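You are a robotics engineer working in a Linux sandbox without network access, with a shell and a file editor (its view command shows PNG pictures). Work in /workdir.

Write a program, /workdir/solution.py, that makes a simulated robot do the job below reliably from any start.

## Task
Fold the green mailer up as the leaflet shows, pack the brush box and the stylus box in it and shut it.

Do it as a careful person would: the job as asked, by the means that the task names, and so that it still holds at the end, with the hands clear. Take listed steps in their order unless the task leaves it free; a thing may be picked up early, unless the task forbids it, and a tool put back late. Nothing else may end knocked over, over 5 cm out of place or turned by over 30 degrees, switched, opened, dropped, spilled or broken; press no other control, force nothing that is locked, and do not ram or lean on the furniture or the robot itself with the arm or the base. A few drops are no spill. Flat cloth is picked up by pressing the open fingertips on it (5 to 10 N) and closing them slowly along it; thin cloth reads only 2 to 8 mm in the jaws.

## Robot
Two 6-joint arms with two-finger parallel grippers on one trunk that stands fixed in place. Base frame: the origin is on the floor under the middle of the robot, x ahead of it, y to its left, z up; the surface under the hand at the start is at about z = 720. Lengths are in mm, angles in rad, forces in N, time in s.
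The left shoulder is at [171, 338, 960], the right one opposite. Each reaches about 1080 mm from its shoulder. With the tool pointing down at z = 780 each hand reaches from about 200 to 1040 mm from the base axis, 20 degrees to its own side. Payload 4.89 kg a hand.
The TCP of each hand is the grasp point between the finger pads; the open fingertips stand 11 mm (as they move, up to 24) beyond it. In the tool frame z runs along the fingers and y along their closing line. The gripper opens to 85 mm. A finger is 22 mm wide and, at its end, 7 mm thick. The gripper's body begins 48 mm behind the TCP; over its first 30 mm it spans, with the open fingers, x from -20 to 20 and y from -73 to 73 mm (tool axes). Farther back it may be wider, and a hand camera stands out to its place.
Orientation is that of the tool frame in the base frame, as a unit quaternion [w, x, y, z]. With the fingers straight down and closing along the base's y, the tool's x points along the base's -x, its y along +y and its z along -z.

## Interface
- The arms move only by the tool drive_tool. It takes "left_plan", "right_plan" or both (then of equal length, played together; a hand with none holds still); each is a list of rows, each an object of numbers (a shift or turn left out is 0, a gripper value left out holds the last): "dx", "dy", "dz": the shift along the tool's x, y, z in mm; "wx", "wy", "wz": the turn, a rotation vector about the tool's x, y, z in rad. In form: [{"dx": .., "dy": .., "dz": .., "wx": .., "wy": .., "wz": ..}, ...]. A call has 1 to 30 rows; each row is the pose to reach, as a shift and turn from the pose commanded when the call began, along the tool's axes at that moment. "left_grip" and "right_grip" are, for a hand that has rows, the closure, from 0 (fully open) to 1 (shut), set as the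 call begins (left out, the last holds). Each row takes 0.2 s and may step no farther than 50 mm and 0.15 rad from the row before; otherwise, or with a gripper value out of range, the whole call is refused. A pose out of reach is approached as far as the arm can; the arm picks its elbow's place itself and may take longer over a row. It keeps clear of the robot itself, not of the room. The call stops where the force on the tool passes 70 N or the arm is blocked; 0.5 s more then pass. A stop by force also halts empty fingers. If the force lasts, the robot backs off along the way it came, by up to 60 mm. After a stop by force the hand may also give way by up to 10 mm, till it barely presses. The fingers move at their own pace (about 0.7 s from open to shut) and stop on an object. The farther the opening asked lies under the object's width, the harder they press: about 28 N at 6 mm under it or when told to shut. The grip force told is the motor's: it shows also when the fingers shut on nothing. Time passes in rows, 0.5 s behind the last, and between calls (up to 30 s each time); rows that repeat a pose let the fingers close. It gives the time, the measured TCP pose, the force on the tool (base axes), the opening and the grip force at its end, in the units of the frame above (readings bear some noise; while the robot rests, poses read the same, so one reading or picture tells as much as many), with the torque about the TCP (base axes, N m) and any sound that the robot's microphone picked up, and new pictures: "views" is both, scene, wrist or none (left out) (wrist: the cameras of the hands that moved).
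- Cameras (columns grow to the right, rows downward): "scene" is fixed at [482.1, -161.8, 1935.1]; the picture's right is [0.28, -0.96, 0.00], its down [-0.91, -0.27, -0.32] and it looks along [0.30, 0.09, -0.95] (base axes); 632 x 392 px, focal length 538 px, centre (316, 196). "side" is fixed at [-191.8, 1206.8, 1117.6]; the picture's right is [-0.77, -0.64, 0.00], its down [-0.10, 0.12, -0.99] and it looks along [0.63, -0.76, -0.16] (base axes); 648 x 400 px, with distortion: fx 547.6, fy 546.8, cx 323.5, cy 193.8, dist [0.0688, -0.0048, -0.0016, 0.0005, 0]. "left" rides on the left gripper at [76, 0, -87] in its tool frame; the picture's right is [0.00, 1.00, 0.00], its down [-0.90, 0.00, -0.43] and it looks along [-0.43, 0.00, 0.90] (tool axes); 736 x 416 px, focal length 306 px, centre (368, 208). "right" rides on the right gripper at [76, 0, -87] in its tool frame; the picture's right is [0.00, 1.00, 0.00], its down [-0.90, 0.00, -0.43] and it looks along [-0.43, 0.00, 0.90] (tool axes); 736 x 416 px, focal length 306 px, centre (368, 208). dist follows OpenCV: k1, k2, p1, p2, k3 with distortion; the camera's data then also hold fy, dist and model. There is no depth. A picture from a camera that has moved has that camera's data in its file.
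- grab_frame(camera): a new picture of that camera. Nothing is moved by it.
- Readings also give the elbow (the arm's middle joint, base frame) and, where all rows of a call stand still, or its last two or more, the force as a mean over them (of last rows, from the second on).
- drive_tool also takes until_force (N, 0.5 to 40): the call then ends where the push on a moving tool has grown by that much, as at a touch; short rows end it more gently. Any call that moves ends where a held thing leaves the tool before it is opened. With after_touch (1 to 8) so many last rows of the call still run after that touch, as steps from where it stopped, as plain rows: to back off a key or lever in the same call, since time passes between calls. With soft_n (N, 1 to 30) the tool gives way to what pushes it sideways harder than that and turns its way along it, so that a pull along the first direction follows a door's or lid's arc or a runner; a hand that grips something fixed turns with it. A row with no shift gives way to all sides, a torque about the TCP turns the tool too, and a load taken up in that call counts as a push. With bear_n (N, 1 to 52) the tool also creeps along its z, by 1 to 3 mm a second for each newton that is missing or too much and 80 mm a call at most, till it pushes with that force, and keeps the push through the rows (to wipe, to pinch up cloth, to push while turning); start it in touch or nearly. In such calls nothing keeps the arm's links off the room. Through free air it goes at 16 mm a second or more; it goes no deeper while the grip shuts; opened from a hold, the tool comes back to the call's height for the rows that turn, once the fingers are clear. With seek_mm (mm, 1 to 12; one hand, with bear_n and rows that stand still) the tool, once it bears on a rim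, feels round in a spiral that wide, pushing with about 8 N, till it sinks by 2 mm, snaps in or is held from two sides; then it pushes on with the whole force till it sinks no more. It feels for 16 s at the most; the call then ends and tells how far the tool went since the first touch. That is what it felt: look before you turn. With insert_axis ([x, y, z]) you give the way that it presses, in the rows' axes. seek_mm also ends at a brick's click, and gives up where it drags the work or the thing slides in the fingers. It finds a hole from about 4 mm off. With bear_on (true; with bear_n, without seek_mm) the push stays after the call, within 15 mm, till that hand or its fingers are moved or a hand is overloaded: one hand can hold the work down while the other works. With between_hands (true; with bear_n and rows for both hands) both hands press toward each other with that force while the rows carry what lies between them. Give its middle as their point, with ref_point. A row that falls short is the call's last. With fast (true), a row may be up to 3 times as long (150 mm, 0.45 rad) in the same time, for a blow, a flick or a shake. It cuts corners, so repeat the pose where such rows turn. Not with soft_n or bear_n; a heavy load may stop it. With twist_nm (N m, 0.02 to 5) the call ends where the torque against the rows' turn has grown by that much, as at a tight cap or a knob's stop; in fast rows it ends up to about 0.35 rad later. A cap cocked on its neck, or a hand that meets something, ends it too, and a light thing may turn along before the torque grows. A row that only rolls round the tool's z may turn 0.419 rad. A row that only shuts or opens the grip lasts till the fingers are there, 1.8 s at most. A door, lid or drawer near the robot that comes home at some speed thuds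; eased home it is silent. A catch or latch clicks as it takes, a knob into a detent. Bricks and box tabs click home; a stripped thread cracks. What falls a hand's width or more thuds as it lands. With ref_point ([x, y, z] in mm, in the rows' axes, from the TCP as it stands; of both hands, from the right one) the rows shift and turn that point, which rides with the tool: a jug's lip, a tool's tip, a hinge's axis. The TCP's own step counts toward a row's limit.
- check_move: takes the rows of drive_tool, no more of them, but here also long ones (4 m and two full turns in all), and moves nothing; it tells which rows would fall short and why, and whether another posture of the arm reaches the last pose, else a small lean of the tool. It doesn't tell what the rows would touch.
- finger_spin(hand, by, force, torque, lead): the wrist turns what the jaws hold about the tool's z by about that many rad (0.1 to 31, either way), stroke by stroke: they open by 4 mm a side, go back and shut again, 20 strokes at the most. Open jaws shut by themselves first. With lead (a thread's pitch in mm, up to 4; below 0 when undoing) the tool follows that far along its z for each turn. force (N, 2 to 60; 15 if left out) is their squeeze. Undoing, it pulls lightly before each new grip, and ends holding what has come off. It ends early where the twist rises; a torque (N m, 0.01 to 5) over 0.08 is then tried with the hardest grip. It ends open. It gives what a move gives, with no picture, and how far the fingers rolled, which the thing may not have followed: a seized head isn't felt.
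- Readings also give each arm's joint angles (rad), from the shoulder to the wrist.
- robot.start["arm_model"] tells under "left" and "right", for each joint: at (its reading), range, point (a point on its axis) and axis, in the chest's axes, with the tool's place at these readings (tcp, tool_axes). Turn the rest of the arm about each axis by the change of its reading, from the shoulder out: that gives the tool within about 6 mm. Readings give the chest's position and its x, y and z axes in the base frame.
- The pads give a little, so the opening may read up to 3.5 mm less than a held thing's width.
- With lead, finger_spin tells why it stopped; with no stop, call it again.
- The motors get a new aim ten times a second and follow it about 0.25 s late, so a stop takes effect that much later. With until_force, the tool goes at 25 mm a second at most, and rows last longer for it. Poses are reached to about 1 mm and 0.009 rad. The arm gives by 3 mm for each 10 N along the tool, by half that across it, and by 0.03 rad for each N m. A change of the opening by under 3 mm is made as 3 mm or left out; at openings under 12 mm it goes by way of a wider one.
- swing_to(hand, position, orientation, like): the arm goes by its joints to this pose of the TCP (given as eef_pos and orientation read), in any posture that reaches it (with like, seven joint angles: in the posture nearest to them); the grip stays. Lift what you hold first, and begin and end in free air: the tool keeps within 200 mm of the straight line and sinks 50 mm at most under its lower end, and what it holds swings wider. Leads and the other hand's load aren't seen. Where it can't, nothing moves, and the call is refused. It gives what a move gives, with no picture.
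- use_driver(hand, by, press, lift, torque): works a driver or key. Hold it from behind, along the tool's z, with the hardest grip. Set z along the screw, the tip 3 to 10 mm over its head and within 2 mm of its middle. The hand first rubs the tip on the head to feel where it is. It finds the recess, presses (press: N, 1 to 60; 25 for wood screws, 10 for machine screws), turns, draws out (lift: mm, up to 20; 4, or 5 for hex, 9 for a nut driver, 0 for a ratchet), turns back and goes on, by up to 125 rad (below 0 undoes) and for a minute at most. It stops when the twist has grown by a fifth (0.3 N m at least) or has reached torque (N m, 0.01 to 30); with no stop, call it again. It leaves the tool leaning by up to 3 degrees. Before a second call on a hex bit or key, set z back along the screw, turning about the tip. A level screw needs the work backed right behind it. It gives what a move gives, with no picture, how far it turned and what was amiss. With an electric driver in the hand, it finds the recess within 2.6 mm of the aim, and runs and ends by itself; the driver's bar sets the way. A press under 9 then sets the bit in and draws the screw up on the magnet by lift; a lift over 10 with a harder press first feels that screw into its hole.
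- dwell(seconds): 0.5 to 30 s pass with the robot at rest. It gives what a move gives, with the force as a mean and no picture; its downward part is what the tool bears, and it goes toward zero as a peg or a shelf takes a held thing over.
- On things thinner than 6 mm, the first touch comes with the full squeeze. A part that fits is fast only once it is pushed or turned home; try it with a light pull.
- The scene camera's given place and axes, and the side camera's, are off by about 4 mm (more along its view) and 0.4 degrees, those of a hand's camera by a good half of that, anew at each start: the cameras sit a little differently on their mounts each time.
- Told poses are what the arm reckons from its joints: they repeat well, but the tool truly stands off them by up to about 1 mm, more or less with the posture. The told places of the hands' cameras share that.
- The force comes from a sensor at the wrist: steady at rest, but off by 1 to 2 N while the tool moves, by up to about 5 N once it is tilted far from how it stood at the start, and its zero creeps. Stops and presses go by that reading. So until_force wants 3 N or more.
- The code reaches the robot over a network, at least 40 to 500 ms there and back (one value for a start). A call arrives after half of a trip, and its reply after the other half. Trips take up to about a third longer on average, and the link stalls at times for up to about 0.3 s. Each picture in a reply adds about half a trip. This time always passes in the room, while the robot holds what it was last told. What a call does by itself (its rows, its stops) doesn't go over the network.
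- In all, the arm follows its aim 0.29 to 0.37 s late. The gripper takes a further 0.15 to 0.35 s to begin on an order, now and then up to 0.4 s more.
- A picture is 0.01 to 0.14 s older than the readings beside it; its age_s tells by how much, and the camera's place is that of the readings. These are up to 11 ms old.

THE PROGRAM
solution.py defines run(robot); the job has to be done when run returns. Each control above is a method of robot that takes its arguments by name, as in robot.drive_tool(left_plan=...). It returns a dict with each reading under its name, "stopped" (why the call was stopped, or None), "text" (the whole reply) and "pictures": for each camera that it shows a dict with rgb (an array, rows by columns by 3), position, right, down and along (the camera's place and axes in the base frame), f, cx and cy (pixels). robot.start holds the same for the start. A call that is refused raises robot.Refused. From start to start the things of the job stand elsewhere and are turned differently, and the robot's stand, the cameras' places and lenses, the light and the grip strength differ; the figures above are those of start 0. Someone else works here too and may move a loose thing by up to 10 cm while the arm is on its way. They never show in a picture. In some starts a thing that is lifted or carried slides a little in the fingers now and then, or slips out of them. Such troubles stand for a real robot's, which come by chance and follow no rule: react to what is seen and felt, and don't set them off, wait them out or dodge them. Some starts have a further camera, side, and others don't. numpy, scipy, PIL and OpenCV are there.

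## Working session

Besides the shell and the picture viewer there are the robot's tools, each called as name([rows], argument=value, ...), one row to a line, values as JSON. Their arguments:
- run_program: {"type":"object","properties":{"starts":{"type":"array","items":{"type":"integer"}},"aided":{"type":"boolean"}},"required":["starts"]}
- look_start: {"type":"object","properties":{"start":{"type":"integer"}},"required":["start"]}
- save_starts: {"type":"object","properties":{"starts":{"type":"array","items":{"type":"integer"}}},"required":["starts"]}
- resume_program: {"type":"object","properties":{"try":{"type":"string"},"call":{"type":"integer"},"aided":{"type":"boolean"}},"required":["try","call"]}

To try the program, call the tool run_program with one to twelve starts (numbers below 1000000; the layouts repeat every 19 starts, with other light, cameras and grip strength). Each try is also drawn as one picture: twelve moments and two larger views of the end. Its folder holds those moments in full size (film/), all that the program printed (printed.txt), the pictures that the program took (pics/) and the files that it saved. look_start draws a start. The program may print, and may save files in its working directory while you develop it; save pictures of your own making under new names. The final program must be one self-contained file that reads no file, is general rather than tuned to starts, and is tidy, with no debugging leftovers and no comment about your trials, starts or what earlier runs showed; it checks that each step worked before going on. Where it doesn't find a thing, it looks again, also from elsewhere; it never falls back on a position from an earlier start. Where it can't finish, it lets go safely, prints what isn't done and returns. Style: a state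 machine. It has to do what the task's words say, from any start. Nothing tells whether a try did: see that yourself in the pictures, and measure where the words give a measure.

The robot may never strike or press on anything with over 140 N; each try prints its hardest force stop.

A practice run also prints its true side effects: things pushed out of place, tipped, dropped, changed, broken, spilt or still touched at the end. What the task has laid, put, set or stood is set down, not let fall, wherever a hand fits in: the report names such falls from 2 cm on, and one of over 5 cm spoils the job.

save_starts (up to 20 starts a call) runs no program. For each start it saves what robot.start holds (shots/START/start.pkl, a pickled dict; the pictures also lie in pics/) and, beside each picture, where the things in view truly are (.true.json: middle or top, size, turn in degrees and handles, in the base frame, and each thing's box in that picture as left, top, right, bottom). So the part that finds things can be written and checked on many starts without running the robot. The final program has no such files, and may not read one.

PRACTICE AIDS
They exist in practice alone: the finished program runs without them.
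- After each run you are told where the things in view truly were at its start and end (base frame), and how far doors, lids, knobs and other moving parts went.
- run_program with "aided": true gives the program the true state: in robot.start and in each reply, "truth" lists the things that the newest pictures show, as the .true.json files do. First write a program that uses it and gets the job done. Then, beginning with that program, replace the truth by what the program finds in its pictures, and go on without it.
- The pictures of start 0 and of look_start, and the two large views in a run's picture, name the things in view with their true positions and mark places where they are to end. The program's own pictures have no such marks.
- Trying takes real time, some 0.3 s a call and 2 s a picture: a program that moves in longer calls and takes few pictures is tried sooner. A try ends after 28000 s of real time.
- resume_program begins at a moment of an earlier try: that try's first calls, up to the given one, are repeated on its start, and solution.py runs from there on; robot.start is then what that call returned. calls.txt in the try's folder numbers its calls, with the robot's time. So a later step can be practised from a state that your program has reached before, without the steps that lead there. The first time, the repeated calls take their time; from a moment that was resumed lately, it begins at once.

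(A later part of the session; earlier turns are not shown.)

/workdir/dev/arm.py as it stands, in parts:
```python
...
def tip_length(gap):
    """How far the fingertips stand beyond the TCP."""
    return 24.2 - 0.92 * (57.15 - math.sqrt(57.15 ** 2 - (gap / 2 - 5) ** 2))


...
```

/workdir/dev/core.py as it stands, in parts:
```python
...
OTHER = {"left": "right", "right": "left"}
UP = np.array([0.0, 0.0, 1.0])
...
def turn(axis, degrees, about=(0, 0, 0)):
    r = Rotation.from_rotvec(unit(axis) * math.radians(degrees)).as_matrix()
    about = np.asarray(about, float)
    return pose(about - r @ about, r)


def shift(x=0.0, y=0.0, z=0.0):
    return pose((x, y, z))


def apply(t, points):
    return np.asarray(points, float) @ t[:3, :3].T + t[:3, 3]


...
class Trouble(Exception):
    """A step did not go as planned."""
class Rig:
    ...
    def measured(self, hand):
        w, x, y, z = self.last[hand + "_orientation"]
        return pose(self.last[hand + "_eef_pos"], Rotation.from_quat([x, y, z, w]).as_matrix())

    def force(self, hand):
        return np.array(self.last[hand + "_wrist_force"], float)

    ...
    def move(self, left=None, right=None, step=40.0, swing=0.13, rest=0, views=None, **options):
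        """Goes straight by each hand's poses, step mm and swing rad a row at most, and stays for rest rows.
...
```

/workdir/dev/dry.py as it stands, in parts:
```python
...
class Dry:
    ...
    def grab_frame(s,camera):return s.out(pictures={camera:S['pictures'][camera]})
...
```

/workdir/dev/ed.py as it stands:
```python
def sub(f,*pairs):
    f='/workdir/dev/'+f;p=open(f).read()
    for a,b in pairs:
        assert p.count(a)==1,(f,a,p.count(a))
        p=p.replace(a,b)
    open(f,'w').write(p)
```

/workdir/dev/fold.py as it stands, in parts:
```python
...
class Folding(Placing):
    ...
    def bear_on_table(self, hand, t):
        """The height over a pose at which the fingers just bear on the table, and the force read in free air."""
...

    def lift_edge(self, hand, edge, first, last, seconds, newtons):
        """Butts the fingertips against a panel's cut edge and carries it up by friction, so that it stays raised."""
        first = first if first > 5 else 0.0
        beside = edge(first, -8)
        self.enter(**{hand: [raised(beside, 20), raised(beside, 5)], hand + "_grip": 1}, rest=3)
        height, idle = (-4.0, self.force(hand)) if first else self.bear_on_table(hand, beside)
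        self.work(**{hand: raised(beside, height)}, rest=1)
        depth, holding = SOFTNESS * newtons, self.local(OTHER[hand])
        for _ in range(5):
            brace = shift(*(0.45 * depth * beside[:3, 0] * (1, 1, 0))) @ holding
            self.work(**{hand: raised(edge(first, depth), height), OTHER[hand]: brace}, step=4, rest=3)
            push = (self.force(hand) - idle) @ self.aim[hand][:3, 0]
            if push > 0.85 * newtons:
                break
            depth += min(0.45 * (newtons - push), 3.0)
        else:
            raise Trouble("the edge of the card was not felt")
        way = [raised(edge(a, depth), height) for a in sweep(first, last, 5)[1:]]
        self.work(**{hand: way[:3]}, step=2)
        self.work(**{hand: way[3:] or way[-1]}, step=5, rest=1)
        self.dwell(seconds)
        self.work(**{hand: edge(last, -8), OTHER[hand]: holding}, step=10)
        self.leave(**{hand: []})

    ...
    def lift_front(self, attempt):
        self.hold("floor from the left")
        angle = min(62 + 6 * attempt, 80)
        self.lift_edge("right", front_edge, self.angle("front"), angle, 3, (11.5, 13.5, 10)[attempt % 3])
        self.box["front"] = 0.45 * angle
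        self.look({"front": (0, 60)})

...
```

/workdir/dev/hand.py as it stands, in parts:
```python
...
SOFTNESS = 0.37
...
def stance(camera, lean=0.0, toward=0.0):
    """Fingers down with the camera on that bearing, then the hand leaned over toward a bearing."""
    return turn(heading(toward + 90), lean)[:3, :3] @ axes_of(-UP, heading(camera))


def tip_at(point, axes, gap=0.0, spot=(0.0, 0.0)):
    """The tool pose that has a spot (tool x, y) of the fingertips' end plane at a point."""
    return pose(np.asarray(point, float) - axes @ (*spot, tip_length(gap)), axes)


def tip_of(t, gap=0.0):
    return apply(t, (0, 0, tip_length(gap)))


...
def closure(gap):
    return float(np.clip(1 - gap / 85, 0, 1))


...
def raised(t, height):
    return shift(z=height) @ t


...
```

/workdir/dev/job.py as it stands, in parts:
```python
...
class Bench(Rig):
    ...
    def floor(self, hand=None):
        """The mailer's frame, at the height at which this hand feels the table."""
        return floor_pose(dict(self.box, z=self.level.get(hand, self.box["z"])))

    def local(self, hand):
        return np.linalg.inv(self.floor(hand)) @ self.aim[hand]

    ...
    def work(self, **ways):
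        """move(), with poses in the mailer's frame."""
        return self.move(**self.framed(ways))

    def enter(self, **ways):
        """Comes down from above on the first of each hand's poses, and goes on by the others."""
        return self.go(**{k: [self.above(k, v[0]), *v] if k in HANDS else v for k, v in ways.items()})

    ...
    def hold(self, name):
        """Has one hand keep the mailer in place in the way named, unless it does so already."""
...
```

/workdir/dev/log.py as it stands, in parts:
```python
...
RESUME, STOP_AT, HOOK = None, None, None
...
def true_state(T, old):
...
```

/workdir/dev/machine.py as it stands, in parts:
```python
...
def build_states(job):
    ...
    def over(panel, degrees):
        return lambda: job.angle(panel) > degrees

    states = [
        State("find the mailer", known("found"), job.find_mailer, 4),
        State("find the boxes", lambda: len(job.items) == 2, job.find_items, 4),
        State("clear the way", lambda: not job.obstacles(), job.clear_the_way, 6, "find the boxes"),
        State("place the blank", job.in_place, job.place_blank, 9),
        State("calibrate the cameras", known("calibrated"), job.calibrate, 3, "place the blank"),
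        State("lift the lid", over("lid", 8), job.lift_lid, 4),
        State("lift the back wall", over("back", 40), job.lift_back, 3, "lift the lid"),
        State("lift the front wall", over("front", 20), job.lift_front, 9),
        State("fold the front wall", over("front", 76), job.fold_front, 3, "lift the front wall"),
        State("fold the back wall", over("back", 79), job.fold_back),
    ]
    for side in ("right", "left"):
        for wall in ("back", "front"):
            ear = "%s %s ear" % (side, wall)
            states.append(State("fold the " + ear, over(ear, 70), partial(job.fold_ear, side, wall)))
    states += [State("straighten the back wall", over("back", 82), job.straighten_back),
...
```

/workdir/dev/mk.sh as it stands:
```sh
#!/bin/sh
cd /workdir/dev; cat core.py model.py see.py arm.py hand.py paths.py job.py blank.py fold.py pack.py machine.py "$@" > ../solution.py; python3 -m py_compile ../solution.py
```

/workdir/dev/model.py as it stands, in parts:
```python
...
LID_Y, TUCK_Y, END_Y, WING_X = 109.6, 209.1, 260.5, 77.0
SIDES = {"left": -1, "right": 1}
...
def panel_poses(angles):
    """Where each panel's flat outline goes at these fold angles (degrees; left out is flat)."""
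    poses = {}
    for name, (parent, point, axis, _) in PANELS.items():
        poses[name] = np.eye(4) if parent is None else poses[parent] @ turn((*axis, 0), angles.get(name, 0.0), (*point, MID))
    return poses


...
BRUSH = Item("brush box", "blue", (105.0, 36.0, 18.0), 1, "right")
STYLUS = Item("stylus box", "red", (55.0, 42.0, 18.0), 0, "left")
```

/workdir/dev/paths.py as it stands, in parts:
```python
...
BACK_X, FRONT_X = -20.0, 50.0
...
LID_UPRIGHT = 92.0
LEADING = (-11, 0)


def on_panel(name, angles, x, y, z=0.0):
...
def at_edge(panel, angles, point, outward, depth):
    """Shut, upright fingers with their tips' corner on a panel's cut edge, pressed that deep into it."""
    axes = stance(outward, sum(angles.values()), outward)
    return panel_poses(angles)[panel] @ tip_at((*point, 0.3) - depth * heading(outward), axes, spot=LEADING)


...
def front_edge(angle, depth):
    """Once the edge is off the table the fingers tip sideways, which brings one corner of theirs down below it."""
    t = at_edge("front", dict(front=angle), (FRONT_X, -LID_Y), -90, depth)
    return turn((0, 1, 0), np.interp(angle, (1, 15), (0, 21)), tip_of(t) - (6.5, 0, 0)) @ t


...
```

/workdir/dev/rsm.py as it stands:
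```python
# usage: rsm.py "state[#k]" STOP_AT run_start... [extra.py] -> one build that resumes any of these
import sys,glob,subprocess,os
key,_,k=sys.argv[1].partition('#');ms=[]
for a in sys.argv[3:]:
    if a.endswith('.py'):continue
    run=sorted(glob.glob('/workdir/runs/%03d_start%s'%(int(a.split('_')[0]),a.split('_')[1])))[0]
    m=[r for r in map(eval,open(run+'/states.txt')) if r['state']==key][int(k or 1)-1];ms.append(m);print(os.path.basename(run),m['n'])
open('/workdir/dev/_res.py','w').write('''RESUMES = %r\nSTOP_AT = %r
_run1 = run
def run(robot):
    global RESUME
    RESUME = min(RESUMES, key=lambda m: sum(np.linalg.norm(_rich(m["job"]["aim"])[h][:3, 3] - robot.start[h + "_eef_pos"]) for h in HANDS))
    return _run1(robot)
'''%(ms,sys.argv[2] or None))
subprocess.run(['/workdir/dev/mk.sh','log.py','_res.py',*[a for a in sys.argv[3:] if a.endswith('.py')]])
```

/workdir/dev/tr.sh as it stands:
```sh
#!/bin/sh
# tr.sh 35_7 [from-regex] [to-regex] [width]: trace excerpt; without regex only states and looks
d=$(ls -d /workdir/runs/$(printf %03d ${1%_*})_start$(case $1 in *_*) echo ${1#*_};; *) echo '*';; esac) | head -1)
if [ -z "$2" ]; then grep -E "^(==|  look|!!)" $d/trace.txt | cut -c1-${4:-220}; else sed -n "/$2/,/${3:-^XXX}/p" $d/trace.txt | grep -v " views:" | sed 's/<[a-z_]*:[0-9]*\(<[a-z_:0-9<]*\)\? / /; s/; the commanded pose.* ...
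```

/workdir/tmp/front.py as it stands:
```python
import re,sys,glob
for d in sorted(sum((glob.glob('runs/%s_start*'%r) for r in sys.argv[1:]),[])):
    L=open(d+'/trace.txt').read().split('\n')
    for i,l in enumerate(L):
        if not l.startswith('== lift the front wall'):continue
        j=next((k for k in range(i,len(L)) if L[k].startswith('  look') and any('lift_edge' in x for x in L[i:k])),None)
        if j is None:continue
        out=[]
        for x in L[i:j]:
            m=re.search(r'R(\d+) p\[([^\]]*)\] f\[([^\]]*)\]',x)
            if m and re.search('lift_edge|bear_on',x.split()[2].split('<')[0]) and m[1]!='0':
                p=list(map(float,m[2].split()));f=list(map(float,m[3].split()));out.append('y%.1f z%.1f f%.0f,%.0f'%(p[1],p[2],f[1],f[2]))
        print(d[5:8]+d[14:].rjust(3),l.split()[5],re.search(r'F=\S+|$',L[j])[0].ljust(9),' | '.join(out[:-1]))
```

```bash
cd /workdir/dev && cat > h1.py <<'E'
def HOOK(g):
    g.hold("floor from the left")
    hand, edge, newtons = "right", front_edge, 11.5
    beside = edge(0, -8)
    g.enter(**{hand: [raised(beside, 20), raised(beside, 5)], hand + "_grip": 1}, rest=3)
    height, idle = g.bear_on_table(hand, beside)
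    g.work(**{hand: raised(beside, height)}, rest=1)
    depth, holding = SOFTNESS * newtons, g.local(OTHER[hand])
    def rep(tag):
        g.robot.T = {}; g.robot.grab_frame(camera="right")
        st = true_state(g.robot.T, g.box)
        if "front" not in st: g.robot.grab_frame(camera="scene"); st = true_state(g.robot.T, g.box)
        F = st.get("front", -99)
        P = np.linalg.inv(g.floor(hand) @ panel_poses(dict(front=F))["front"])
        t = P @ g.measured(hand)
        c = apply(t, [(-11, -6.5, tip_length(0)), (-11, 6.5, tip_length(0))])
        print(tag, "F=%.1f" % F, "corners", c[:, 1:].round(2).tolist(), "f", P[:3, :3] @ (g.force(hand) - idle), "t%.1f" % g.robot.t)
    print("height", height); rep("beside")
    brace = shift(*(0.45 * depth * beside[:3, 0] * (1, 1, 0))) @ holding
    g.work(**{hand: raised(edge(0, depth), height), OTHER[hand]: brace}, step=4, rest=3); rep("pushed")
    for a in (1, 2, 3, 5, 7, 10, 13, 16, 20, 25, 30):
        g.work(**{hand: raised(edge(a, depth), height)}, step=2, rest=1); rep(a)
    return True
E
python3 rsm.py "lift the front wall" "fold the front wall" 52_43 52_45 h1.py
```

```text
052_start43 32
052_start45 39
```

resume_program(try="052_start45", call=39, aided=true)

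```text
start 45: the program ran to its end; ended at 180 s after 34 calls; force stops 0; side effects: post box is still touched; picture: runs/058_start45/film.png
truly, at the start (base frame, mm): green mailer middle [826.0, -2.0, 721.0], turned 91.0 degrees; brush box middle [947.0, -244.0, 729.0], turned 63.0 degrees; green mailer inside top [822.0, -2.0, 723.0], turned 91.0 degrees; stylus box middle [931.0, 276.0, 729.0], turned -68.0 degrees; green mailer left lid wing middle [667.0, -102.0, 721.0], turned to 0.0 degrees (shut 90.0, open 0.0); green mailer right lid wing middle [665.0, 94.0, 721.0], turned to 0.0 degrees (shut 90.0, open 0.0); green mailer right back ear middle [745.0, 105.0, 721.0], turned to 0.0 degrees (shut 90.0, open 0.0); green mailer right inner wall middle [823.0, 180.0, 721.0], turned to -0.0 degrees (shut 90.0, open 0.0); green mailer left back ear middle [748.0, -110.0, 721.0], turned to 0.0 degrees (shut 90.0, open 0.0); green mailer right wall top middle [824.0, 148.0, 721.0], turned to -0.0 degrees (shut 90.0, open 0.0); green mailer right outer wall middle [824.0, 116.0, 721.0], turned to -0.0 degrees (shut 90.0, open 0.0); green mailer tuck flap middle [591.0, -5.0, 721.0], turned to -0.0 degrees (shut 90.0, open 0.0); green mailer lid middle [666.0, -4.0, 721.0], turned to -0.0 degrees (shut 90.0, open 0.0); green mailer left inner wall middle [828.0, -183.0, 721.0], turned to -0.0 degrees (shut 90.0, open 0.0); green mailer left wall top middle [827.0, -152.0, 721.0], turned to -0.0 degrees (shut 90.0, open 0.0); green mailer left outer wall middle [827.0, -119.0, 721.0], turned to -0.0 degrees (shut 90.0, open 0.0)
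truly, at the end (base frame, mm): green mailer middle [685.0, -20.0, 721.0], turned -56.0 degrees; brush box middle [947.0, -244.0, 729.0], turned 63.0 degrees; green mailer inside top [688.0, -18.0, 723.0], turned -56.0 degrees; stylus box middle [931.0, 276.0, 729.0], turned -68.0 degrees; green mailer back wall middle [740.0, 18.0, 746.0], turned to 58.8 degrees (shut 90.0, open 0.0); green mailer right front ear middle [680.0, -153.0, 722.0], turned to 0.0 degrees (shut 90.0, open 0.0); green mailer front wall middle [619.0, -65.0, 722.0], turned to 0.0 degrees (shut 90.0, open 0.0); green mailer lid middle [763.0, 33.0, 819.0], turned to 16.4 degrees (shut 90.0, open 0.0); green mailer left back ear middle [679.0, 106.0, 745.0], turned to 0.0 degrees (shut 90.0, open 0.0); green mailer left outer wall middle [619.0, 77.0, 722.0], turned to 0.0 degrees (shut 90.0, open 0.0); green mailer right back ear middle [800.0, -72.0, 745.0], turned to 0.0 degrees (shut 90.0, open 0.0); green mailer right outer wall middle [751.0, -117.0, 721.0], turned to 0.0 degrees (shut 90.0, open 0.0); green mailer left lid wing middle [707.0, 114.0, 820.0], turned to 1.4 degrees (shut 90.0, open 0.0); green mailer left front ear middle [559.0, 24.0, 722.0], turned to 0.0 degrees (shut 90.0, open 0.0); green mailer left wall top middle [600.0, 104.0, 722.0], turned to 0.0 degrees (shut 90.0, open 0.0); green mailer right lid wing middle [818.0, -48.0, 820.0], turned to 0.0 degrees (shut 90.0, open 0.0)
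truly, parts that move: green mailer left lid wing turns from 90 (shut) to 0 (open) degrees: 0 at the start, 0 to 1.4 on the way, 1.4 at the end; green mailer right lid wing turns from 90 (shut) to 0 (open) degrees: 0 at the start, 0 to 0 on the way, 0 at the end; green mailer right back ear turns from 90 (shut) to 0 (open) degrees: 0 at the start, 0 to 0 on the way, 0 at the end; green mailer right inner wall turns from 90 (shut) to 0 (open) degrees: -0 at the start, -0 to -0 on the way, -0 at the end; green mailer left back ear turns from 90 (shut) to 0 (open) degrees: 0 at the start, 0 to 0 on the way, 0 at the end; green mailer right wall top turns from 90 (shut) to 0 (open) degrees: -0 at the start, -0 to -0 on the way, 0 at the end; green mailer right outer wall turns from 90 (shut) to 0 (open) degrees: -0 at the start, -0 to -0 on the way, 0 at the end; green mailer tuck flap turns from 90 (shut) to 0 (open) degrees: -0 at the start, -0 to -0 on the way, -0 at the end
height -0.9869999999999997
beside F=0.0 corners [[-117.97, -0.05], [-118.01, -0.06]] f [0.9 1.1 1.4] t157.2
pushed F=0.0 corners [[-109.94, -0.0], [-109.96, -0.03]] f [  2.3 -13.7   4.5] t159.9
1 F=-0.0 corners [[-109.86, -0.0], [-109.87, -0.03]] f [  2.3 -13.4   4. ] t161.6
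2 F=0.0 corners [[-109.86, -0.12], [-109.87, 0.14]] f [  2.  -11.1   1.2] t163.3
3 F=0.2 corners [[-109.65, -0.3], [-109.64, 0.34]] f [  2.3 -10.9  -0.8] t164.9
5 F=2.3 corners [[-108.99, -0.51], [-109.06, 0.75]] f [  1.1 -12.4  -1.5] t166.6
7 F=3.3 corners [[-108.79, -0.62], [-108.89, 1.35]] f [  2.1 -10.6  -2. ] t168.3
10 F=4.9 corners [[-108.6, -0.65], [-108.77, 2.36]] f [ 0.2 -9.9 -1.7] t170.2
13 F=6.1 corners [[-108.39, -0.75], [-108.75, 3.22]] f [  1.1 -10.6  -2.9] t172.1
16 F=8.5 corners [[-108.13, -0.78], [-108.79, 3.84]] f [  1.2 -10.7  -3.2] t174.0
20 F=11.6 corners [[-107.59, -0.62], [-108.5, 3.96]] f [  2.  -12.9  -4.2] t175.9
25 F=0.0 corners [[-100.51, 17.29], [-100.51, 21.94]] f [ 0.8  0.1 -1. ] t177.9
30 F=0.0 corners [[-98.57, 21.69], [-98.57, 26.34]] f [ 0.5  0.5 -0.9] t180.0
```

```bash
cd /workdir/dev && cat > h1.py <<'E'
G = 28.0
def edge2(angle, depth):
    """One finger lifts the edge while the other stays low, and then takes the edge over."""
    span = G + 6.5
    drop, lag = np.interp(angle, (1.5, 9, 14, 30), (0, 7, 7, 0)), np.interp(angle, (9, 13), (3, -3))
    sink = np.interp(angle, (14, 30), (0, 7))
    t = at_edge("front", dict(front=angle), (FRONT_X, -LID_Y), -90, depth)
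    corner = apply(t, (-11, 0, tip_length(0)))
    axes = (turn(UP, -math.degrees(lag / span)) @ turn((0, 1, 0), math.degrees(drop / span)))[:3, :3] @ t[:3, :3]
    return tip_at(corner - (0, abs(lag) / 2, drop / 2 + sink), axes, G, LEADING)
def HOOK(g):
    g.hold("floor from the left")
    hand, edge, newtons = "right", edge2, 10
    beside = edge(0, -8)
    g.enter(**{hand: [raised(beside, 20), raised(beside, 5)], hand + "_grip": closure(G)}, rest=3)
    height, idle = g.bear_on_table(hand, beside)
    g.work(**{hand: raised(beside, height)}, rest=1)
    depth, holding = SOFTNESS * newtons, g.local(OTHER[hand])
    def rep(tag):
        g.robot.T = {}; g.robot.grab_frame(camera="right")
        st = true_state(g.robot.T, g.box)
        if "front" not in st: g.robot.grab_frame(camera="scene"); st = true_state(g.robot.T, g.box)
        F = st.get("front", -99)
        P = np.linalg.inv(g.floor(hand) @ panel_poses(dict(front=F))["front"])
        t = P @ g.measured(hand)
        c = apply(t, [(-11, -G / 2 - 3.2, tip_length(G)), (-11, G / 2 + 3.2, tip_length(G))])
        print(tag, "F=%.1f" % F, "corners", c.round(1).tolist(), "f", P[:3, :3] @ (g.force(hand) - idle), "t%.1f" % g.robot.t)
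    print("height", height); rep("beside")
    brace = shift(*(0.45 * depth * beside[:3, 0] * (1, 1, 0))) @ holding
    g.work(**{hand: raised(edge(0, depth), height), OTHER[hand]: brace}, step=4, rest=3); rep("pushed")
    for a in (3, 6, 9, 11, 13, 16, 20, 25, 30, 45, 62):
        g.work(**{hand: raised(edge(a, depth), height)}, step=2, rest=1); rep(a)
    return True
E
python3 rsm.py "lift the front wall" "fold the front wall" 52_43 52_45 h1.py
```

```text
052_start43 32
052_start45 39
```

resume_program(try="052_start45", call=39, aided=true)

```text
start 45: the program ran to its end; ended at 184 s after 34 calls; force stops 0; side effects: post box is still touched; post box front is still touched; picture: runs/059_start45/film.png
truly, at the start (base frame, mm): green mailer middle [826.0, -2.0, 721.0], turned 91.0 degrees; brush box middle [947.0, -244.0, 729.0], turned 63.0 degrees; green mailer inside top [822.0, -2.0, 723.0], turned 91.0 degrees; stylus box middle [931.0, 276.0, 729.0], turned -68.0 degrees; green mailer left lid wing middle [667.0, -102.0, 721.0], turned to 0.0 degrees (shut 90.0, open 0.0); green mailer right lid wing middle [665.0, 94.0, 721.0], turned to 0.0 degrees (shut 90.0, open 0.0); green mailer right back ear middle [745.0, 105.0, 721.0], turned to 0.0 degrees (shut 90.0, open 0.0); green mailer right inner wall middle [823.0, 180.0, 721.0], turned to -0.0 degrees (shut 90.0, open 0.0); green mailer left back ear middle [748.0, -110.0, 721.0], turned to 0.0 degrees (shut 90.0, open 0.0); green mailer right wall top middle [824.0, 148.0, 721.0], turned to -0.0 degrees (shut 90.0, open 0.0); green mailer right outer wall middle [824.0, 116.0, 721.0], turned to -0.0 degrees (shut 90.0, open 0.0); green mailer tuck flap middle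 [591.0, -5.0, 721.0], turned to -0.0 degrees (shut 90.0, open 0.0); green mailer lid middle [666.0, -4.0, 721.0], turned to -0.0 degrees (shut 90.0, open 0.0); green mailer left inner wall middle [828.0, -183.0, 721.0], turned to -0.0 degrees (shut 90.0, open 0.0); green mailer left wall top middle [827.0, -152.0, 721.0], turned to -0.0 degrees (shut 90.0, open 0.0); green mailer left outer wall middle [827.0, -119.0, 721.0], turned to -0.0 degrees (shut 90.0, open 0.0)
truly, at the end (base frame, mm): green mailer middle [685.0, -20.0, 721.0], turned -56.0 degrees; brush box middle [947.0, -244.0, 729.0], turned 63.0 degrees; green mailer inside top [688.0, -18.0, 723.0], turned -56.0 degrees; stylus box middle [931.0, 276.0, 729.0], turned -68.0 degrees; green mailer back wall middle [740.0, 18.0, 746.0], turned to 58.8 degrees (shut 90.0, open 0.0); green mailer front wall middle [631.0, -57.0, 747.0], turned to 60.8 degrees (shut 90.0, open 0.0); green mailer right front ear middle [692.0, -145.0, 746.0], turned to 0.0 degrees (shut 90.0, open 0.0); green mailer lid middle [763.0, 33.0, 819.0], turned to 16.4 degrees (shut 90.0, open 0.0); green mailer left back ear middle [678.0, 106.0, 745.0], turned to 0.0 degrees (shut 90.0, open 0.0); green mailer left outer wall middle [618.0, 77.0, 722.0], turned to 0.0 degrees (shut 90.0, open 0.0); green mailer right back ear middle [800.0, -71.0, 745.0], turned to 0.0 degrees (shut 90.0, open 0.0); green mailer right outer wall middle [752.0, -117.0, 722.0], turned to 0.0 degrees (shut 90.0, open 0.0); green mailer left front ear middle [571.0, 32.0, 746.0], turned to 0.0 degrees (shut 90.0, open 0.0); green mailer left lid wing middle [707.0, 114.0, 820.0], turned to 1.4 degrees (shut 90.0, open 0.0); green mailer left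 wall top middle [600.0, 104.0, 722.0], turned to 0.0 degrees (shut 90.0, open 0.0); green mailer right lid wing middle [818.0, -47.0, 820.0], turned to 0.0 degrees (shut 90.0, open 0.0)
truly, parts that move: green mailer left lid wing turns from 90 (shut) to 0 (open) degrees: 0 at the start, 0 to 1.4 on the way, 1.4 at the end; green mailer right lid wing turns from 90 (shut) to 0 (open) degrees: 0 at the start, 0 to 0 on the way, 0 at the end; green mailer right back ear turns from 90 (shut) to 0 (open) degrees: 0 at the start, 0 to 0 on the way, 0 at the end; green mailer right inner wall turns from 90 (shut) to 0 (open) degrees: -0 at the start, -0 to -0 on the way, -0 at the end; green mailer left back ear turns from 90 (shut) to 0 (open) degrees: 0 at the start, 0 to 0 on the way, 0 at the end; green mailer right wall top turns from 90 (shut) to 0 (open) degrees: -0 at the start, -0 to -0 on the way, 0 at the end; green mailer right outer wall turns from 90 (shut) to 0 (open) degrees: -0 at the start, -0 to -0 on the way, 0 at the end; green mailer tuck flap turns from 90 (shut) to 0 (open) degrees: -0 at the start, -0 to -0 on the way, -0 at the end
height -1.246
beside F=0.0 corners [[67.1, -120.7, 0.3], [32.8, -117.7, 0.2]] f [ 1.6 -2.1  4.3] t157.4
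pushed F=-0.0 corners [[67.4, -112.4, 0.2], [33.1, -109.6, 0.2]] f [  0.2 -13.    5.9] t159.9
3 F=1.4 corners [[66.9, -112.5, -1.1], [32.6, -109.8, 0.2]] f [  0.9 -11.7   1.1] t161.8
6 F=4.1 corners [[66.8, -111.9, -4.0], [32.7, -109.2, 0.1]] f [  0.6 -12.1   1.5] t163.7
9 F=6.6 corners [[66.8, -111.3, -6.1], [33.1, -109.2, 0.7]] f [ 1.2 -8.2  0.4] t165.5
11 F=6.9 corners [[66.8, -108.4, -6.4], [33.1, -109.2, 0.3]] f [  0.1 -10.9  -1.7] t167.4
13 F=8.9 corners [[66.9, -107.7, -6.2], [33.3, -111.5, 0.1]] f [  1.4 -10.   -3.8] t169.3
16 F=11.2 corners [[67.0, -107.6, -6.2], [33.2, -111.4, -0.6]] f [ 0.9 -9.5 -4.3] t171.1
20 F=14.4 corners [[67.5, -106.7, -6.1], [33.5, -110.5, -2.3]] f [ 2.3 -9.6 -4.6] t173.0
25 F=20.1 corners [[67.9, -105.9, -6.0], [33.7, -109.2, -4.8]] f [ 2.8 -9.6 -5.2] t175.0
30 F=24.9 corners [[68.2, -105.5, -5.3], [33.9, -108.0, -6.5]] f [  3.  -11.1  -5.6] t177.1
45 F=41.8 corners [[68.2, -103.5, -3.8], [33.9, -105.5, -5.9]] f [  2.6 -12.5  -4.6] t180.2
62 F=60.8 corners [[67.4, -100.0, -3.5], [33.1, -101.3, -6.2]] f [ 0.3 -5.9 -4.2] t183.5
```

```bash
cd /workdir/dev && cat > /tmp/e.py <<'E'
exec(open('ed.py').read())
sub('paths.py',('''    """Once the edge is off the table the fingers tip sideways, which brings one corner of theirs down below it."""
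    t = at_edge("front", dict(front=angle), (FRONT_X, -LID_Y), -90, depth)
    return turn((0, 1, 0), np.interp(angle, (1, 15), (0, 21)), tip_of(t) - (6.5, 0, 0)) @ t
''','''    """One finger lifts the edge a little while the other stays low; then the low one takes the edge over with its side."""
    stages = (1.5, 9, 14, 30)
    rise, lag = np.interp(angle, stages, (0, 7, 7, 0)), np.interp(angle, stages, (3, 3, -3, -3))
    middle = apply(at_edge("front", dict(front=angle), (FRONT_X, -LID_Y), -90, depth), (*LEADING, tip_length(0)))
    axes = Rotation.from_rotvec(np.array([0, rise, -lag]) / (FORK + 6.5)).as_matrix() @ stance(-90)
    return tip_at(middle - (0, abs(lag) / 2, np.interp(angle, stages, (0, 3.5, 3.5, 7))), axes, FORK, LEADING)
'''),('LEADING = (-11, 0)\n','LEADING = (-11, 0)\nFORK = 28.0\n'))
sub('fold.py',("def lift_edge(self, hand, edge, first, last, seconds, newtons):","def lift_edge(self, hand, edge, first, last, seconds, newtons, gap=0.0):"),
('raised(beside, 5)], hand + "_grip": 1}','raised(beside, 5)], hand + "_grip": closure(gap)}'),
("(11.5, 13.5, 10)[attempt % 3])","(10.5, 12.5, 9)[attempt % 3], FORK)"))
sub('machine.py',('job.lift_front, 9)','job.lift_front, 7)'))
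E
grep -q FORK paths.py || python3 /tmp/e.py; grep -n "FORK" *.py | head; python3 rsm.py "lift the front wall" "fold the back wall" 52_43 52_45 47_36
```

```text
fold.py:78:        self.lift_edge("right", front_edge, self.angle("front"), angle, 3, (10.5, 12.5, 9)[attempt % 3], FORK)
paths.py:9:FORK = 28.0
paths.py:41:    axes = Rotation.from_rotvec(np.array([0, rise, -lag]) / (FORK + 6.5)).as_matrix() @ stance(-90)
paths.py:42:    return tip_at(middle - (0, abs(lag) / 2, np.interp(angle, stages, (0, 3.5, 3.5, 7))), axes, FORK, LEADING)
052_start43 32
052_start45 39
047_start36 31
```

resume_program(try="052_start43", call=32, aided=true)

```text
start 43: the program ran to its end; ended at 180 s after 20 calls; force stops 0; side effects: post box is still touched; picture: runs/060_start43/film.png
truly, at the start (base frame, mm): green mailer middle [794.0, -18.0, 721.0], turned 179.0 degrees; brush box middle [909.0, -337.0, 729.0], turned -155.0 degrees; green mailer inside top [794.0, -22.0, 723.0], turned 179.0 degrees; stylus box middle [881.0, 214.0, 729.0], turned -87.0 degrees; green mailer right front ear middle [687.0, 63.0, 721.0], turned to -0.0 degrees (shut 90.0, open 0.0); green mailer front wall middle [795.0, 62.0, 721.0], turned to 0.0 degrees (shut 90.0, open 0.0); green mailer right outer wall middle [676.0, -16.0, 721.0], turned to -0.0 degrees (shut 90.0, open 0.0); green mailer right wall top middle [644.0, -16.0, 721.0], turned to -0.0 degrees (shut 90.0, open 0.0); green mailer right inner wall middle [612.0, -16.0, 721.0], turned to -0.0 degrees (shut 90.0, open 0.0); green mailer left front ear middle [902.0, 60.0, 721.0], turned to -0.0 degrees (shut 90.0, open 0.0); green mailer right lid wing middle [694.0, -176.0, 721.0], turned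 to 0.0 degrees (shut 90.0, open 0.0); green mailer right back ear middle [685.0, -96.0, 721.0], turned to 0.0 degrees (shut 90.0, open 0.0); green mailer left outer wall middle [911.0, -19.0, 721.0], turned to -0.0 degrees (shut 90.0, open 0.0); green mailer back wall middle [793.0, -99.0, 721.0], turned to -0.0 degrees (shut 90.0, open 0.0); blue shorts middle [976.0, 384.0, 752.0], its own corners (two of the hem, then the upper outer ends) [[963.0, 337.0, 721.0], [1089.0, 349.0, 721.0], [1094.0, 458.0, 726.0], [963.0, 483.0, 723.0]], the middle of its top edge [1053.0, 408.0, 721.0], 18% lying open; green mailer left wall top middle [944.0, -20.0, 721.0], turned to -0.0 degrees (shut 90.0, open 0.0)
truly, at the end (base frame, mm): green mailer middle [682.0, -22.0, 721.0], turned -59.0 degrees; brush box middle [909.0, -337.0, 729.0], turned -155.0 degrees; green mailer inside top [685.0, -20.0, 723.0], turned -59.0 degrees; stylus box middle [881.0, 214.0, 729.0], turned -87.0 degrees; green mailer back wall middle [739.0, 12.0, 746.0], turned to 58.2 degrees (shut 90.0, open 0.0); green mailer front wall middle [637.0, -48.0, 750.0], turned to 89.2 degrees (shut 90.0, open 0.0); green mailer lid middle [764.0, 27.0, 819.0], turned to 16.4 degrees (shut 90.0, open 0.0); green mailer left back ear middle [684.0, 104.0, 745.0], turned to 0.0 degrees (shut 90.0, open 0.0); green mailer left outer wall middle [622.0, 80.0, 722.0], turned to 0.1 degrees (shut 90.0, open 0.0); green mailer right back ear middle [793.0, -80.0, 745.0], turned to 0.0 degrees (shut 90.0, open 0.0); green mailer left front ear middle [576.0, 39.0, 749.0], turned to -22.4 degrees (shut 90.0, open 0.0); green mailer right outer wall middle [742.0, -123.0, 722.0], turned to 0.2 degrees (shut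 90.0, open 0.0); green mailer left lid wing middle [714.0, 111.0, 819.0], turned to 1.3 degrees (shut 90.0, open 0.0); green mailer right front ear middle [684.0, -143.0, 749.0], turned to -22.4 degrees (shut 90.0, open 0.0); green mailer left wall top middle [606.0, 107.0, 722.0], turned to 0.1 degrees (shut 90.0, open 0.0); green mailer right lid wing middle [814.0, -58.0, 819.0], turned to 0.0 degrees (shut 90.0, open 0.0)
truly, parts that move: green mailer right front ear turns from 90 (shut) to 0 (open) degrees: -0 at the start, -43.8 to -0 on the way, -22.4 at the end; green mailer front wall turns from 90 (shut) to 0 (open) degrees: 0 at the start, 0 to 150.7 on the way, 89.2 at the end; green mailer right outer wall turns from 90 (shut) to 0 (open) degrees: -0 at the start, -0 to 0.2 on the way, 0.2 at the end; green mailer right wall top turns from 90 (shut) to 0 (open) degrees: -0 at the start, -0 to -0 on the way, 0 at the end; green mailer right inner wall turns from 90 (shut) to 0 (open) degrees: -0 at the start, -0 to -0 on the way, 0 at the end; green mailer left front ear turns from 90 (shut) to 0 (open) degrees: -0 at the start, -43.8 to -0 on the way, -22.4 at the end; green mailer right lid wing turns from 90 (shut) to 0 (open) degrees: 0 at the start, 0 to 0 on the way, 0 at the end; green mailer right back ear turns from 90 (shut) to 0 (open) degrees: 0 at the start, 0 to 0 on the way, 0 at the end
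t180 fmax36 repeats: {}
```

resume_program(try="047_start36", call=31, aided=true)

```text
start 36: the program ran to its end; ended at 190 s after 20 calls; force stops 0; side effects: post box is still touched; picture: runs/061_start36/film.png
truly, at the start (base frame, mm): green mailer middle [726.0, 7.0, 721.0], turned -101.0 degrees; brush box middle [861.0, -274.0, 729.0], turned -119.0 degrees; green mailer inside top [730.0, 6.0, 723.0], turned -101.0 degrees; stylus box middle [783.0, 275.0, 729.0], turned -60.0 degrees; green mailer right inner wall middle [693.0, -171.0, 721.0], turned to -0.0 degrees (shut 90.0, open 0.0); green mailer right wall top middle [699.0, -140.0, 721.0], turned to -0.0 degrees (shut 90.0, open 0.0); green mailer right front ear middle [629.0, -84.0, 721.0], turned to -0.0 degrees (shut 90.0, open 0.0); green mailer right outer wall middle [705.0, -108.0, 721.0], turned to -0.0 degrees (shut 90.0, open 0.0); green mailer left front ear middle [668.0, 127.0, 721.0], turned to -0.0 degrees (shut 90.0, open 0.0); green mailer left inner wall middle [759.0, 185.0, 721.0], turned to -0.0 degrees (shut 90.0, open 0.0); green mailer left wall top middle [754.0, 154.0, 721.0], turned to -0.0 degrees (shut 90.0, open 0.0); green mailer right back ear middle [784.0, -113.0, 721.0], turned to 0.0 degrees (shut 90.0, open 0.0); green mailer left outer wall middle [748.0, 123.0, 721.0], turned to -0.0 degrees (shut 90.0, open 0.0); green mailer front wall middle [647.0, 22.0, 721.0], turned to 0.0 degrees (shut 90.0, open 0.0); blue shorts middle [876.0, 433.0, 752.0], its own corners (two of the hem, then the upper outer ends) [[863.0, 387.0, 721.0], [989.0, 399.0, 721.0], [994.0, 507.0, 726.0], [863.0, 533.0, 723.0]], the middle of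 its top edge [953.0, 458.0, 721.0], 18% lying open; green mailer right lid wing middle [865.0, -118.0, 721.0], turned to 0.0 degrees (shut 90.0, open 0.0)
truly, at the end (base frame, mm): green mailer middle [682.0, -24.0, 721.0], turned -57.0 degrees; brush box middle [861.0, -274.0, 729.0], turned -119.0 degrees; green mailer inside top [685.0, -22.0, 723.0], turned -57.0 degrees; stylus box middle [783.0, 275.0, 729.0], turned -60.0 degrees; green mailer back wall middle [738.0, 12.0, 746.0], turned to 58.1 degrees (shut 90.0, open 0.0); green mailer front wall middle [638.0, -52.0, 750.0], turned to 89.6 degrees (shut 90.0, open 0.0); green mailer lid middle [762.0, 27.0, 819.0], turned to 16.5 degrees (shut 90.0, open 0.0); green mailer left back ear middle [680.0, 102.0, 745.0], turned to 0.0 degrees (shut 90.0, open 0.0); green mailer left outer wall middle [618.0, 75.0, 722.0], turned to 0.1 degrees (shut 90.0, open 0.0); green mailer right back ear middle [795.0, -79.0, 745.0], turned to 0.0 degrees (shut 90.0, open 0.0); green mailer right outer wall middle [745.0, -123.0, 722.0], turned to 0.3 degrees (shut 90.0, open 0.0); green mailer left front ear middle [574.0, 32.0, 749.0], turned to -23.6 degrees (shut 90.0, open 0.0); green mailer right front ear middle [687.0, -146.0, 749.0], turned to -23.6 degrees (shut 90.0, open 0.0); green mailer left lid wing middle [709.0, 110.0, 819.0], turned to 1.4 degrees (shut 90.0, open 0.0); green mailer left wall top middle [601.0, 102.0, 722.0], turned to 0.0 degrees (shut 90.0, open 0.0); green mailer right lid wing middle [815.0, -55.0, 819.0], turned to 0.0 degrees (shut 90.0, open 0.0)
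truly, parts that move: green mailer right inner wall turns from 90 (shut) to 0 (open) degrees: -0 at the start, -0 to -0 on the way, 0 at the end; green mailer right wall top turns from 90 (shut) to 0 (open) degrees: -0 at the start, -0 to -0 on the way, 0 at the end; green mailer right front ear turns from 90 (shut) to 0 (open) degrees: -0 at the start, -45.6 to -0 on the way, -23.6 at the end; green mailer right outer wall turns from 90 (shut) to 0 (open) degrees: -0 at the start, -0 to 0.3 on the way, 0.3 at the end; green mailer left front ear turns from 90 (shut) to 0 (open) degrees: -0 at the start, -45.6 to -0 on the way, -23.6 at the end; green mailer left inner wall turns from 90 (shut) to 0 (open) degrees: -0 at the start, -0 to -0 on the way, 0 at the end; green mailer left wall top turns from 90 (shut) to 0 (open) degrees: -0 at the start, -0 to -0 on the way, 0 at the end; green mailer right back ear turns from 90 (shut) to 0 (open) degrees: 0 at the start, 0 to 0 on the way, 0 at the end
t190 fmax35 repeats: {'place the blank': 2}
```

```bash
cd /workdir; python3 tmp/front.py 060 061; cd dev; ./tr.sh 61_36 "lift the front" "fold the back" 170
```

```text
060 43 #1 F=32(-1)  y-129.6 z0.2 f-3,7 | y-129.7 z0.2 f1,1 | y-121.9 z0.3 f-13,4 | y-120.3 z7.0 f-10,-3 | y-91.6 z41.2 f-6,2
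061 36 #1 F=33(-1)  y-130.3 z0.4 f-1,6 | y-130.4 z0.4 f0,3 | y-123.3 z0.6 f-16,8 | y-121.4 z6.5 f-12,-2 | y-91.5 z41.1 f-5,2
== lift the front wall #1 call 39 t119
40 t123.2 leave:959 R15 p[133.4 -80.2 286.7] f[-0.8 -0.6 -0.9] g0.0
  look(0.1s) 41: lid=17(-1) tuck=-0(-1) x=678(+2.2) y=-25(+1.1) yaw=-59(+0.0) B=?(59)
42 t129.8 enter:955 L17 p[-3.2 16.5 23.5] f[-0.8 -0.1 -0.3] g0.0
43 t131.6 press:968 L3 p[ 7.9 16.6 13.3] f[-0.8  0.  -0.2] g0.0
44 t134.3 press:970 L8 p[ 7.5 16.5  4.7] f[-5.3 -3.9 25.6] g0.0
45 t136.1 press:975 L3 p[ 7.5 16.4  4.8] f[-6.3 -5.  33.6] g0.0
46 t142.1 enter:955 L0 p[ 7.6 16.5  4.8] f[-6.  -4.7 34.1] g0.0 R20 p[  48.8 -130.1    5.6] f[ 0.3 -0.2 -0.1] g27.9
47 t144.2 bear_on_table:1195 L0 p[ 7.6 16.5  4.8] f[-5.4 -4.1 33.1] g0.0 R5 p[  48.8 -130.3    0.4] f[-0.7 -1.4  6.3] g27.9
48 t145.9 lift_edge:1207 L0 p[ 7.7 16.6  4.8] f[-5.4 -4.2 33.4] g0.0 R2 p[  48.8 -130.4    0.4] f[0.2 0.2 3.3] g27.9
49 t148.2 lift_edge:1211 L6 p[ 7.8 17.   4.9] f[-3.9  1.4 31.9] g0.0 R6 p[  48.7 -123.3    0.6] f[  1.3 -16.5   8.3] g27.9
50 t150.8 lift_edge:1219 L0 p[ 7.8 17.8  4.9] f[-3.8  2.8 32.1] g0.0 R7 p[  50.9 -121.4    6.5] f[  1.7 -12.2  -1.9] g27.9
51 t154.1 lift_edge:1220 L0 p[ 8.  18.3  4.9] f[-3.4  3.9 32. ] g0.0 R11 p[ 51.  -91.5  41.1] f[ 1.1 -5.2  1.7] g27.9
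52 t158.1 lift_edge:1221 L0 p[ 8.2 18.3  5.1] f[-3.4  3.7 32.1] g0.0 R0 p[ 50.9 -91.5  40.9] f[ 1.4 -4.9  1. ] g27.9
53 t159.8 lift_edge:1222 L2 p[ 8.2 18.2  5. ] f[-4.2 -1.1 32.6] g0.0 R2 p[ 50.7 -95.8  52.6] f[-0.2 -0.3 -1. ] g27.9
54 t164.0 leave:959 L0 p[ 8.3 18.2  5. ] f[-3.9 -1.7 32.9] g0.0 R15 p[135.1 -65.6 290.6] f[-0.7 -1.  -0.8] g27.9
  look(0.2s) 54: F=33(-1) B=58(-1) lid=16(+1) x=680(+1.7) y=-24(+0.0) yaw=-58(+0.3) tuck=?(1)
== fold the front wall #1 call 54 t164
55 t168.8 enter:955 L0 p[ 7.3 17.3  5. ] f[-2.7 -1.  31.9] g0.0 R16 p[  49.5 -135.    10.6] f[-0.4  0.  -0.8] g0.0
56 t173.0 bend:1227 L0 p[ 7.4 18.   4.5] f[-3.4  2.4 32. ] g0.0 R15 p[ 50.3 -21.9  25.8] f[  1.  -11.4   9.9] g0.0
57 t182.0 bend:1228 L0 p[ 7.4 18.   4.5] f[-3.8  2.5 32. ] g0.0 R0 p[ 50.1 -20.4  23.2] f[ 1.2 -6.   5.6] g0.0
58 t184.8 bend:1229 L0 p[ 7.5 17.9  4.7] f[-3.5  2.2 32.9] g0.0 R8 p[ 49.5 -78.2  39.4] f[-0.3 -0.1 -1.7] g0.0
59 t189.9 leave:959 L0 p[ 7.5 17.9  4.6] f[-3.4  2.1 32.6] g0.0 R20 p[134.6 -66.4 290.3] f[ 0.1 -1.1 -0.7] g0.0
  look(0.4s) 59: F=90(-1) B=58(-0) lid=16(+0) lfe=-24(+3) rfe=-24(+4) x=682(+1.6) y=-24(+0.5) yaw=-57(+0.3) tuck=?(0)
```

```bash
cd /workdir/dev && grep -n "not in the fingers" -B3 ../runs/041_start0/trace.txt | cut -c1-200; cat > h1.py <<'E'
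DROPS = {43: (BRUSH, 95), 45: (BRUSH, 15), 42: (STYLUS, 92), 44: (STYLUS, 60), 41: (BRUSH, 60), 48: (STYLUS, 112)}
def HOOK(g):
    item, at = DROPS[RESUME["start"]]
    carry0, fired = g.carry, []
    def carry(it, way, step=30.0):
        if it is item and len(way) == 4 and not fired:
            fired.append(1); h = it.hand; s = SIDES[h]
            stop = g.floor(h) @ shift(s * at) @ np.linalg.inv(g.floor(h)) @ way[-1]
            carry0(it, [*way[:3], stop]); g.carried = None
            g.move(**{h: stop, h + "_grip": closure(it.size[it.across] + 10)}, rest=5)
            g.items.pop(it, None)
            raise Trouble("simulated slip")
        return carry0(it, way, step)
    g.carry = carry
E
sed -i "s/;ms.append(m);/;m['start']=int(a.split('_')[1]);ms.append(m);/" rsm.py; python3 rsm.py "pack the brush box" "" 52_43 52_45 52_42 52_44 52_41 52_48 h1.py
```

```text
303-239 t744.4 pack:1557 L3 p[-134.5  -66.   290.5] f[ 0.4 -0.   0.6] g29.9
304-240 t746.3 stand_back:945<pack:1559 L4 p[-264.7  -65.4  290.3] f[ 0.5  0.  -0.2] g29.9
305-241 t750.4 carry:1501<pack:1563 R25 p[199.   -0.5  66.5] f[ 0.2  0.8 -0.1] g32.5 STOP stopped in row 17 (right hand): the held thing left the tool; the commanded pose is now the measured one
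306:!! the brush box is not in the fingers
052_start43 220
052_start45 230
052_start42 201
052_start44 206
052_start41 201
052_start48 228
```

resume_program(try="052_start43", call=220, aided=true)

```text
start 43: the program ran to its end; ended at 957 s after 98 calls; force stops 0; side effects: none; picture: runs/062_start43/film.png
truly, at the start (base frame, mm): green mailer middle [794.0, -18.0, 721.0], turned 179.0 degrees; brush box middle [909.0, -337.0, 729.0], turned -155.0 degrees; green mailer inside top [794.0, -22.0, 723.0], turned 179.0 degrees; stylus box middle [881.0, 214.0, 729.0], turned -87.0 degrees; green mailer right front ear middle [687.0, 63.0, 721.0], turned to -0.0 degrees (shut 90.0, open 0.0); green mailer front wall middle [795.0, 62.0, 721.0], turned to 0.0 degrees (shut 90.0, open 0.0); green mailer right outer wall middle [676.0, -16.0, 721.0], turned to -0.0 degrees (shut 90.0, open 0.0); green mailer right wall top middle [644.0, -16.0, 721.0], turned to -0.0 degrees (shut 90.0, open 0.0); green mailer right inner wall middle [612.0, -16.0, 721.0], turned to -0.0 degrees (shut 90.0, open 0.0); green mailer left front ear middle [902.0, 60.0, 721.0], turned to -0.0 degrees (shut 90.0, open 0.0); green mailer right lid wing middle [694.0, -176.0, 721.0], turned to 0.0 degrees (shut 90.0, open 0.0); green mailer right back ear middle [685.0, -96.0, 721.0], turned to 0.0 degrees (shut 90.0, open 0.0); green mailer left outer wall middle [911.0, -19.0, 721.0], turned to -0.0 degrees (shut 90.0, open 0.0); green mailer back wall middle [793.0, -99.0, 721.0], turned to -0.0 degrees (shut 90.0, open 0.0); blue shorts middle [976.0, 384.0, 752.0], its own corners (two of the hem, then the upper outer ends) [[963.0, 337.0, 721.0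], [1089.0, 349.0, 721.0], [1094.0, 458.0, 726.0], [963.0, 483.0, 723.0]], the middle of its top edge [1053.0, 408.0, 721.0], 18% lying open; green mailer left wall top middle [944.0, -20.0, 721.0], turned to -0.0 degrees (shut 90.0, open 0.0)
truly, at the end (base frame, mm): green mailer middle [668.0, -26.0, 721.0], turned -58.0 degrees; brush box middle [696.0, -11.0, 732.0], turned -58.0 degrees; green mailer inside top [672.0, -24.0, 723.0], turned -58.0 degrees; stylus box middle [658.0, -33.0, 732.0], turned -56.0 degrees; green mailer right wall top middle [714.0, -98.0, 780.0], turned to 89.6 degrees (shut 90.0, open 0.0); green mailer left wall top middle [623.0, 46.0, 780.0], turned to 90.1 degrees (shut 90.0, open 0.0); green mailer right lid wing middle [710.0, -91.0, 758.0], turned to 88.9 degrees (shut 90.0, open 0.0); green mailer left lid wing middle [627.0, 40.0, 758.0], turned to 88.9 degrees (shut 90.0, open 0.0); green mailer left front ear middle [598.0, 30.0, 749.0], turned to 89.4 degrees (shut 90.0, open 0.0); green mailer right outer wall middle [716.0, -100.0, 751.0], turned to 89.5 degrees (shut 90.0, open 0.0); green mailer left outer wall middle [621.0, 49.0, 751.0], turned to 89.5 degrees (shut 90.0, open 0.0); green mailer right inner wall middle [712.0, -94.0, 751.0], turned to 89.7 degrees (shut 90.0, open 0.0); green mailer left inner wall middle [625.0, 43.0, 751.0], turned to 89.2 degrees (shut 90.0, open 0.0); green mailer lid middle [669.0, -25.0, 779.0], turned to 89.7 degrees (shut 90.0, open 0.0); green mailer right back ear middle [738.0, -82.0, 749.0], turned to 89.5 degrees (shut 90.0, open 0.0); green mailer left back ear middle [647.0, 61.0, 749.0], turned to 89.5 degrees (shut 90.0, open 0.0)
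truly, parts that move: green mailer right front ear turns from 90 (shut) to 0 (open) degrees: -0 at the start, -49.6 to 154.8 on the way, 89.5 at the end; green mailer front wall turns from 90 (shut) to 0 (open) degrees: 0 at the start, 0 to 152.3 on the way, 89.2 at the end; green mailer right outer wall turns from 90 (shut) to 0 (open) degrees: -0 at the start, -0 to 90.5 on the way, 89.5 at the end; green mailer right wall top turns from 90 (shut) to 0 (open) degrees: -0 at the start, -0.4 to 98.4 on the way, 89.6 at the end; green mailer right inner wall turns from 90 (shut) to 0 (open) degrees: -0 at the start, -0 to 99.6 on the way, 89.7 at the end; green mailer left front ear turns from 90 (shut) to 0 (open) degrees: -0 at the start, -49.6 to 155.5 on the way, 89.4 at the end; green mailer right lid wing turns from 90 (shut) to 0 (open) degrees: 0 at the start, 0 to 92.7 on the way, 88.9 at the end; green mailer right back ear turns from 90 (shut) to 0 (open) degrees: 0 at the start, -25.4 to 150.8 on the way, 89.5 at the end
[236] pack the brush box: simulated slip
DONE
t957 fmax11 repeats: {'lift the front wall': 4, 'pack the brush box': 2}
```

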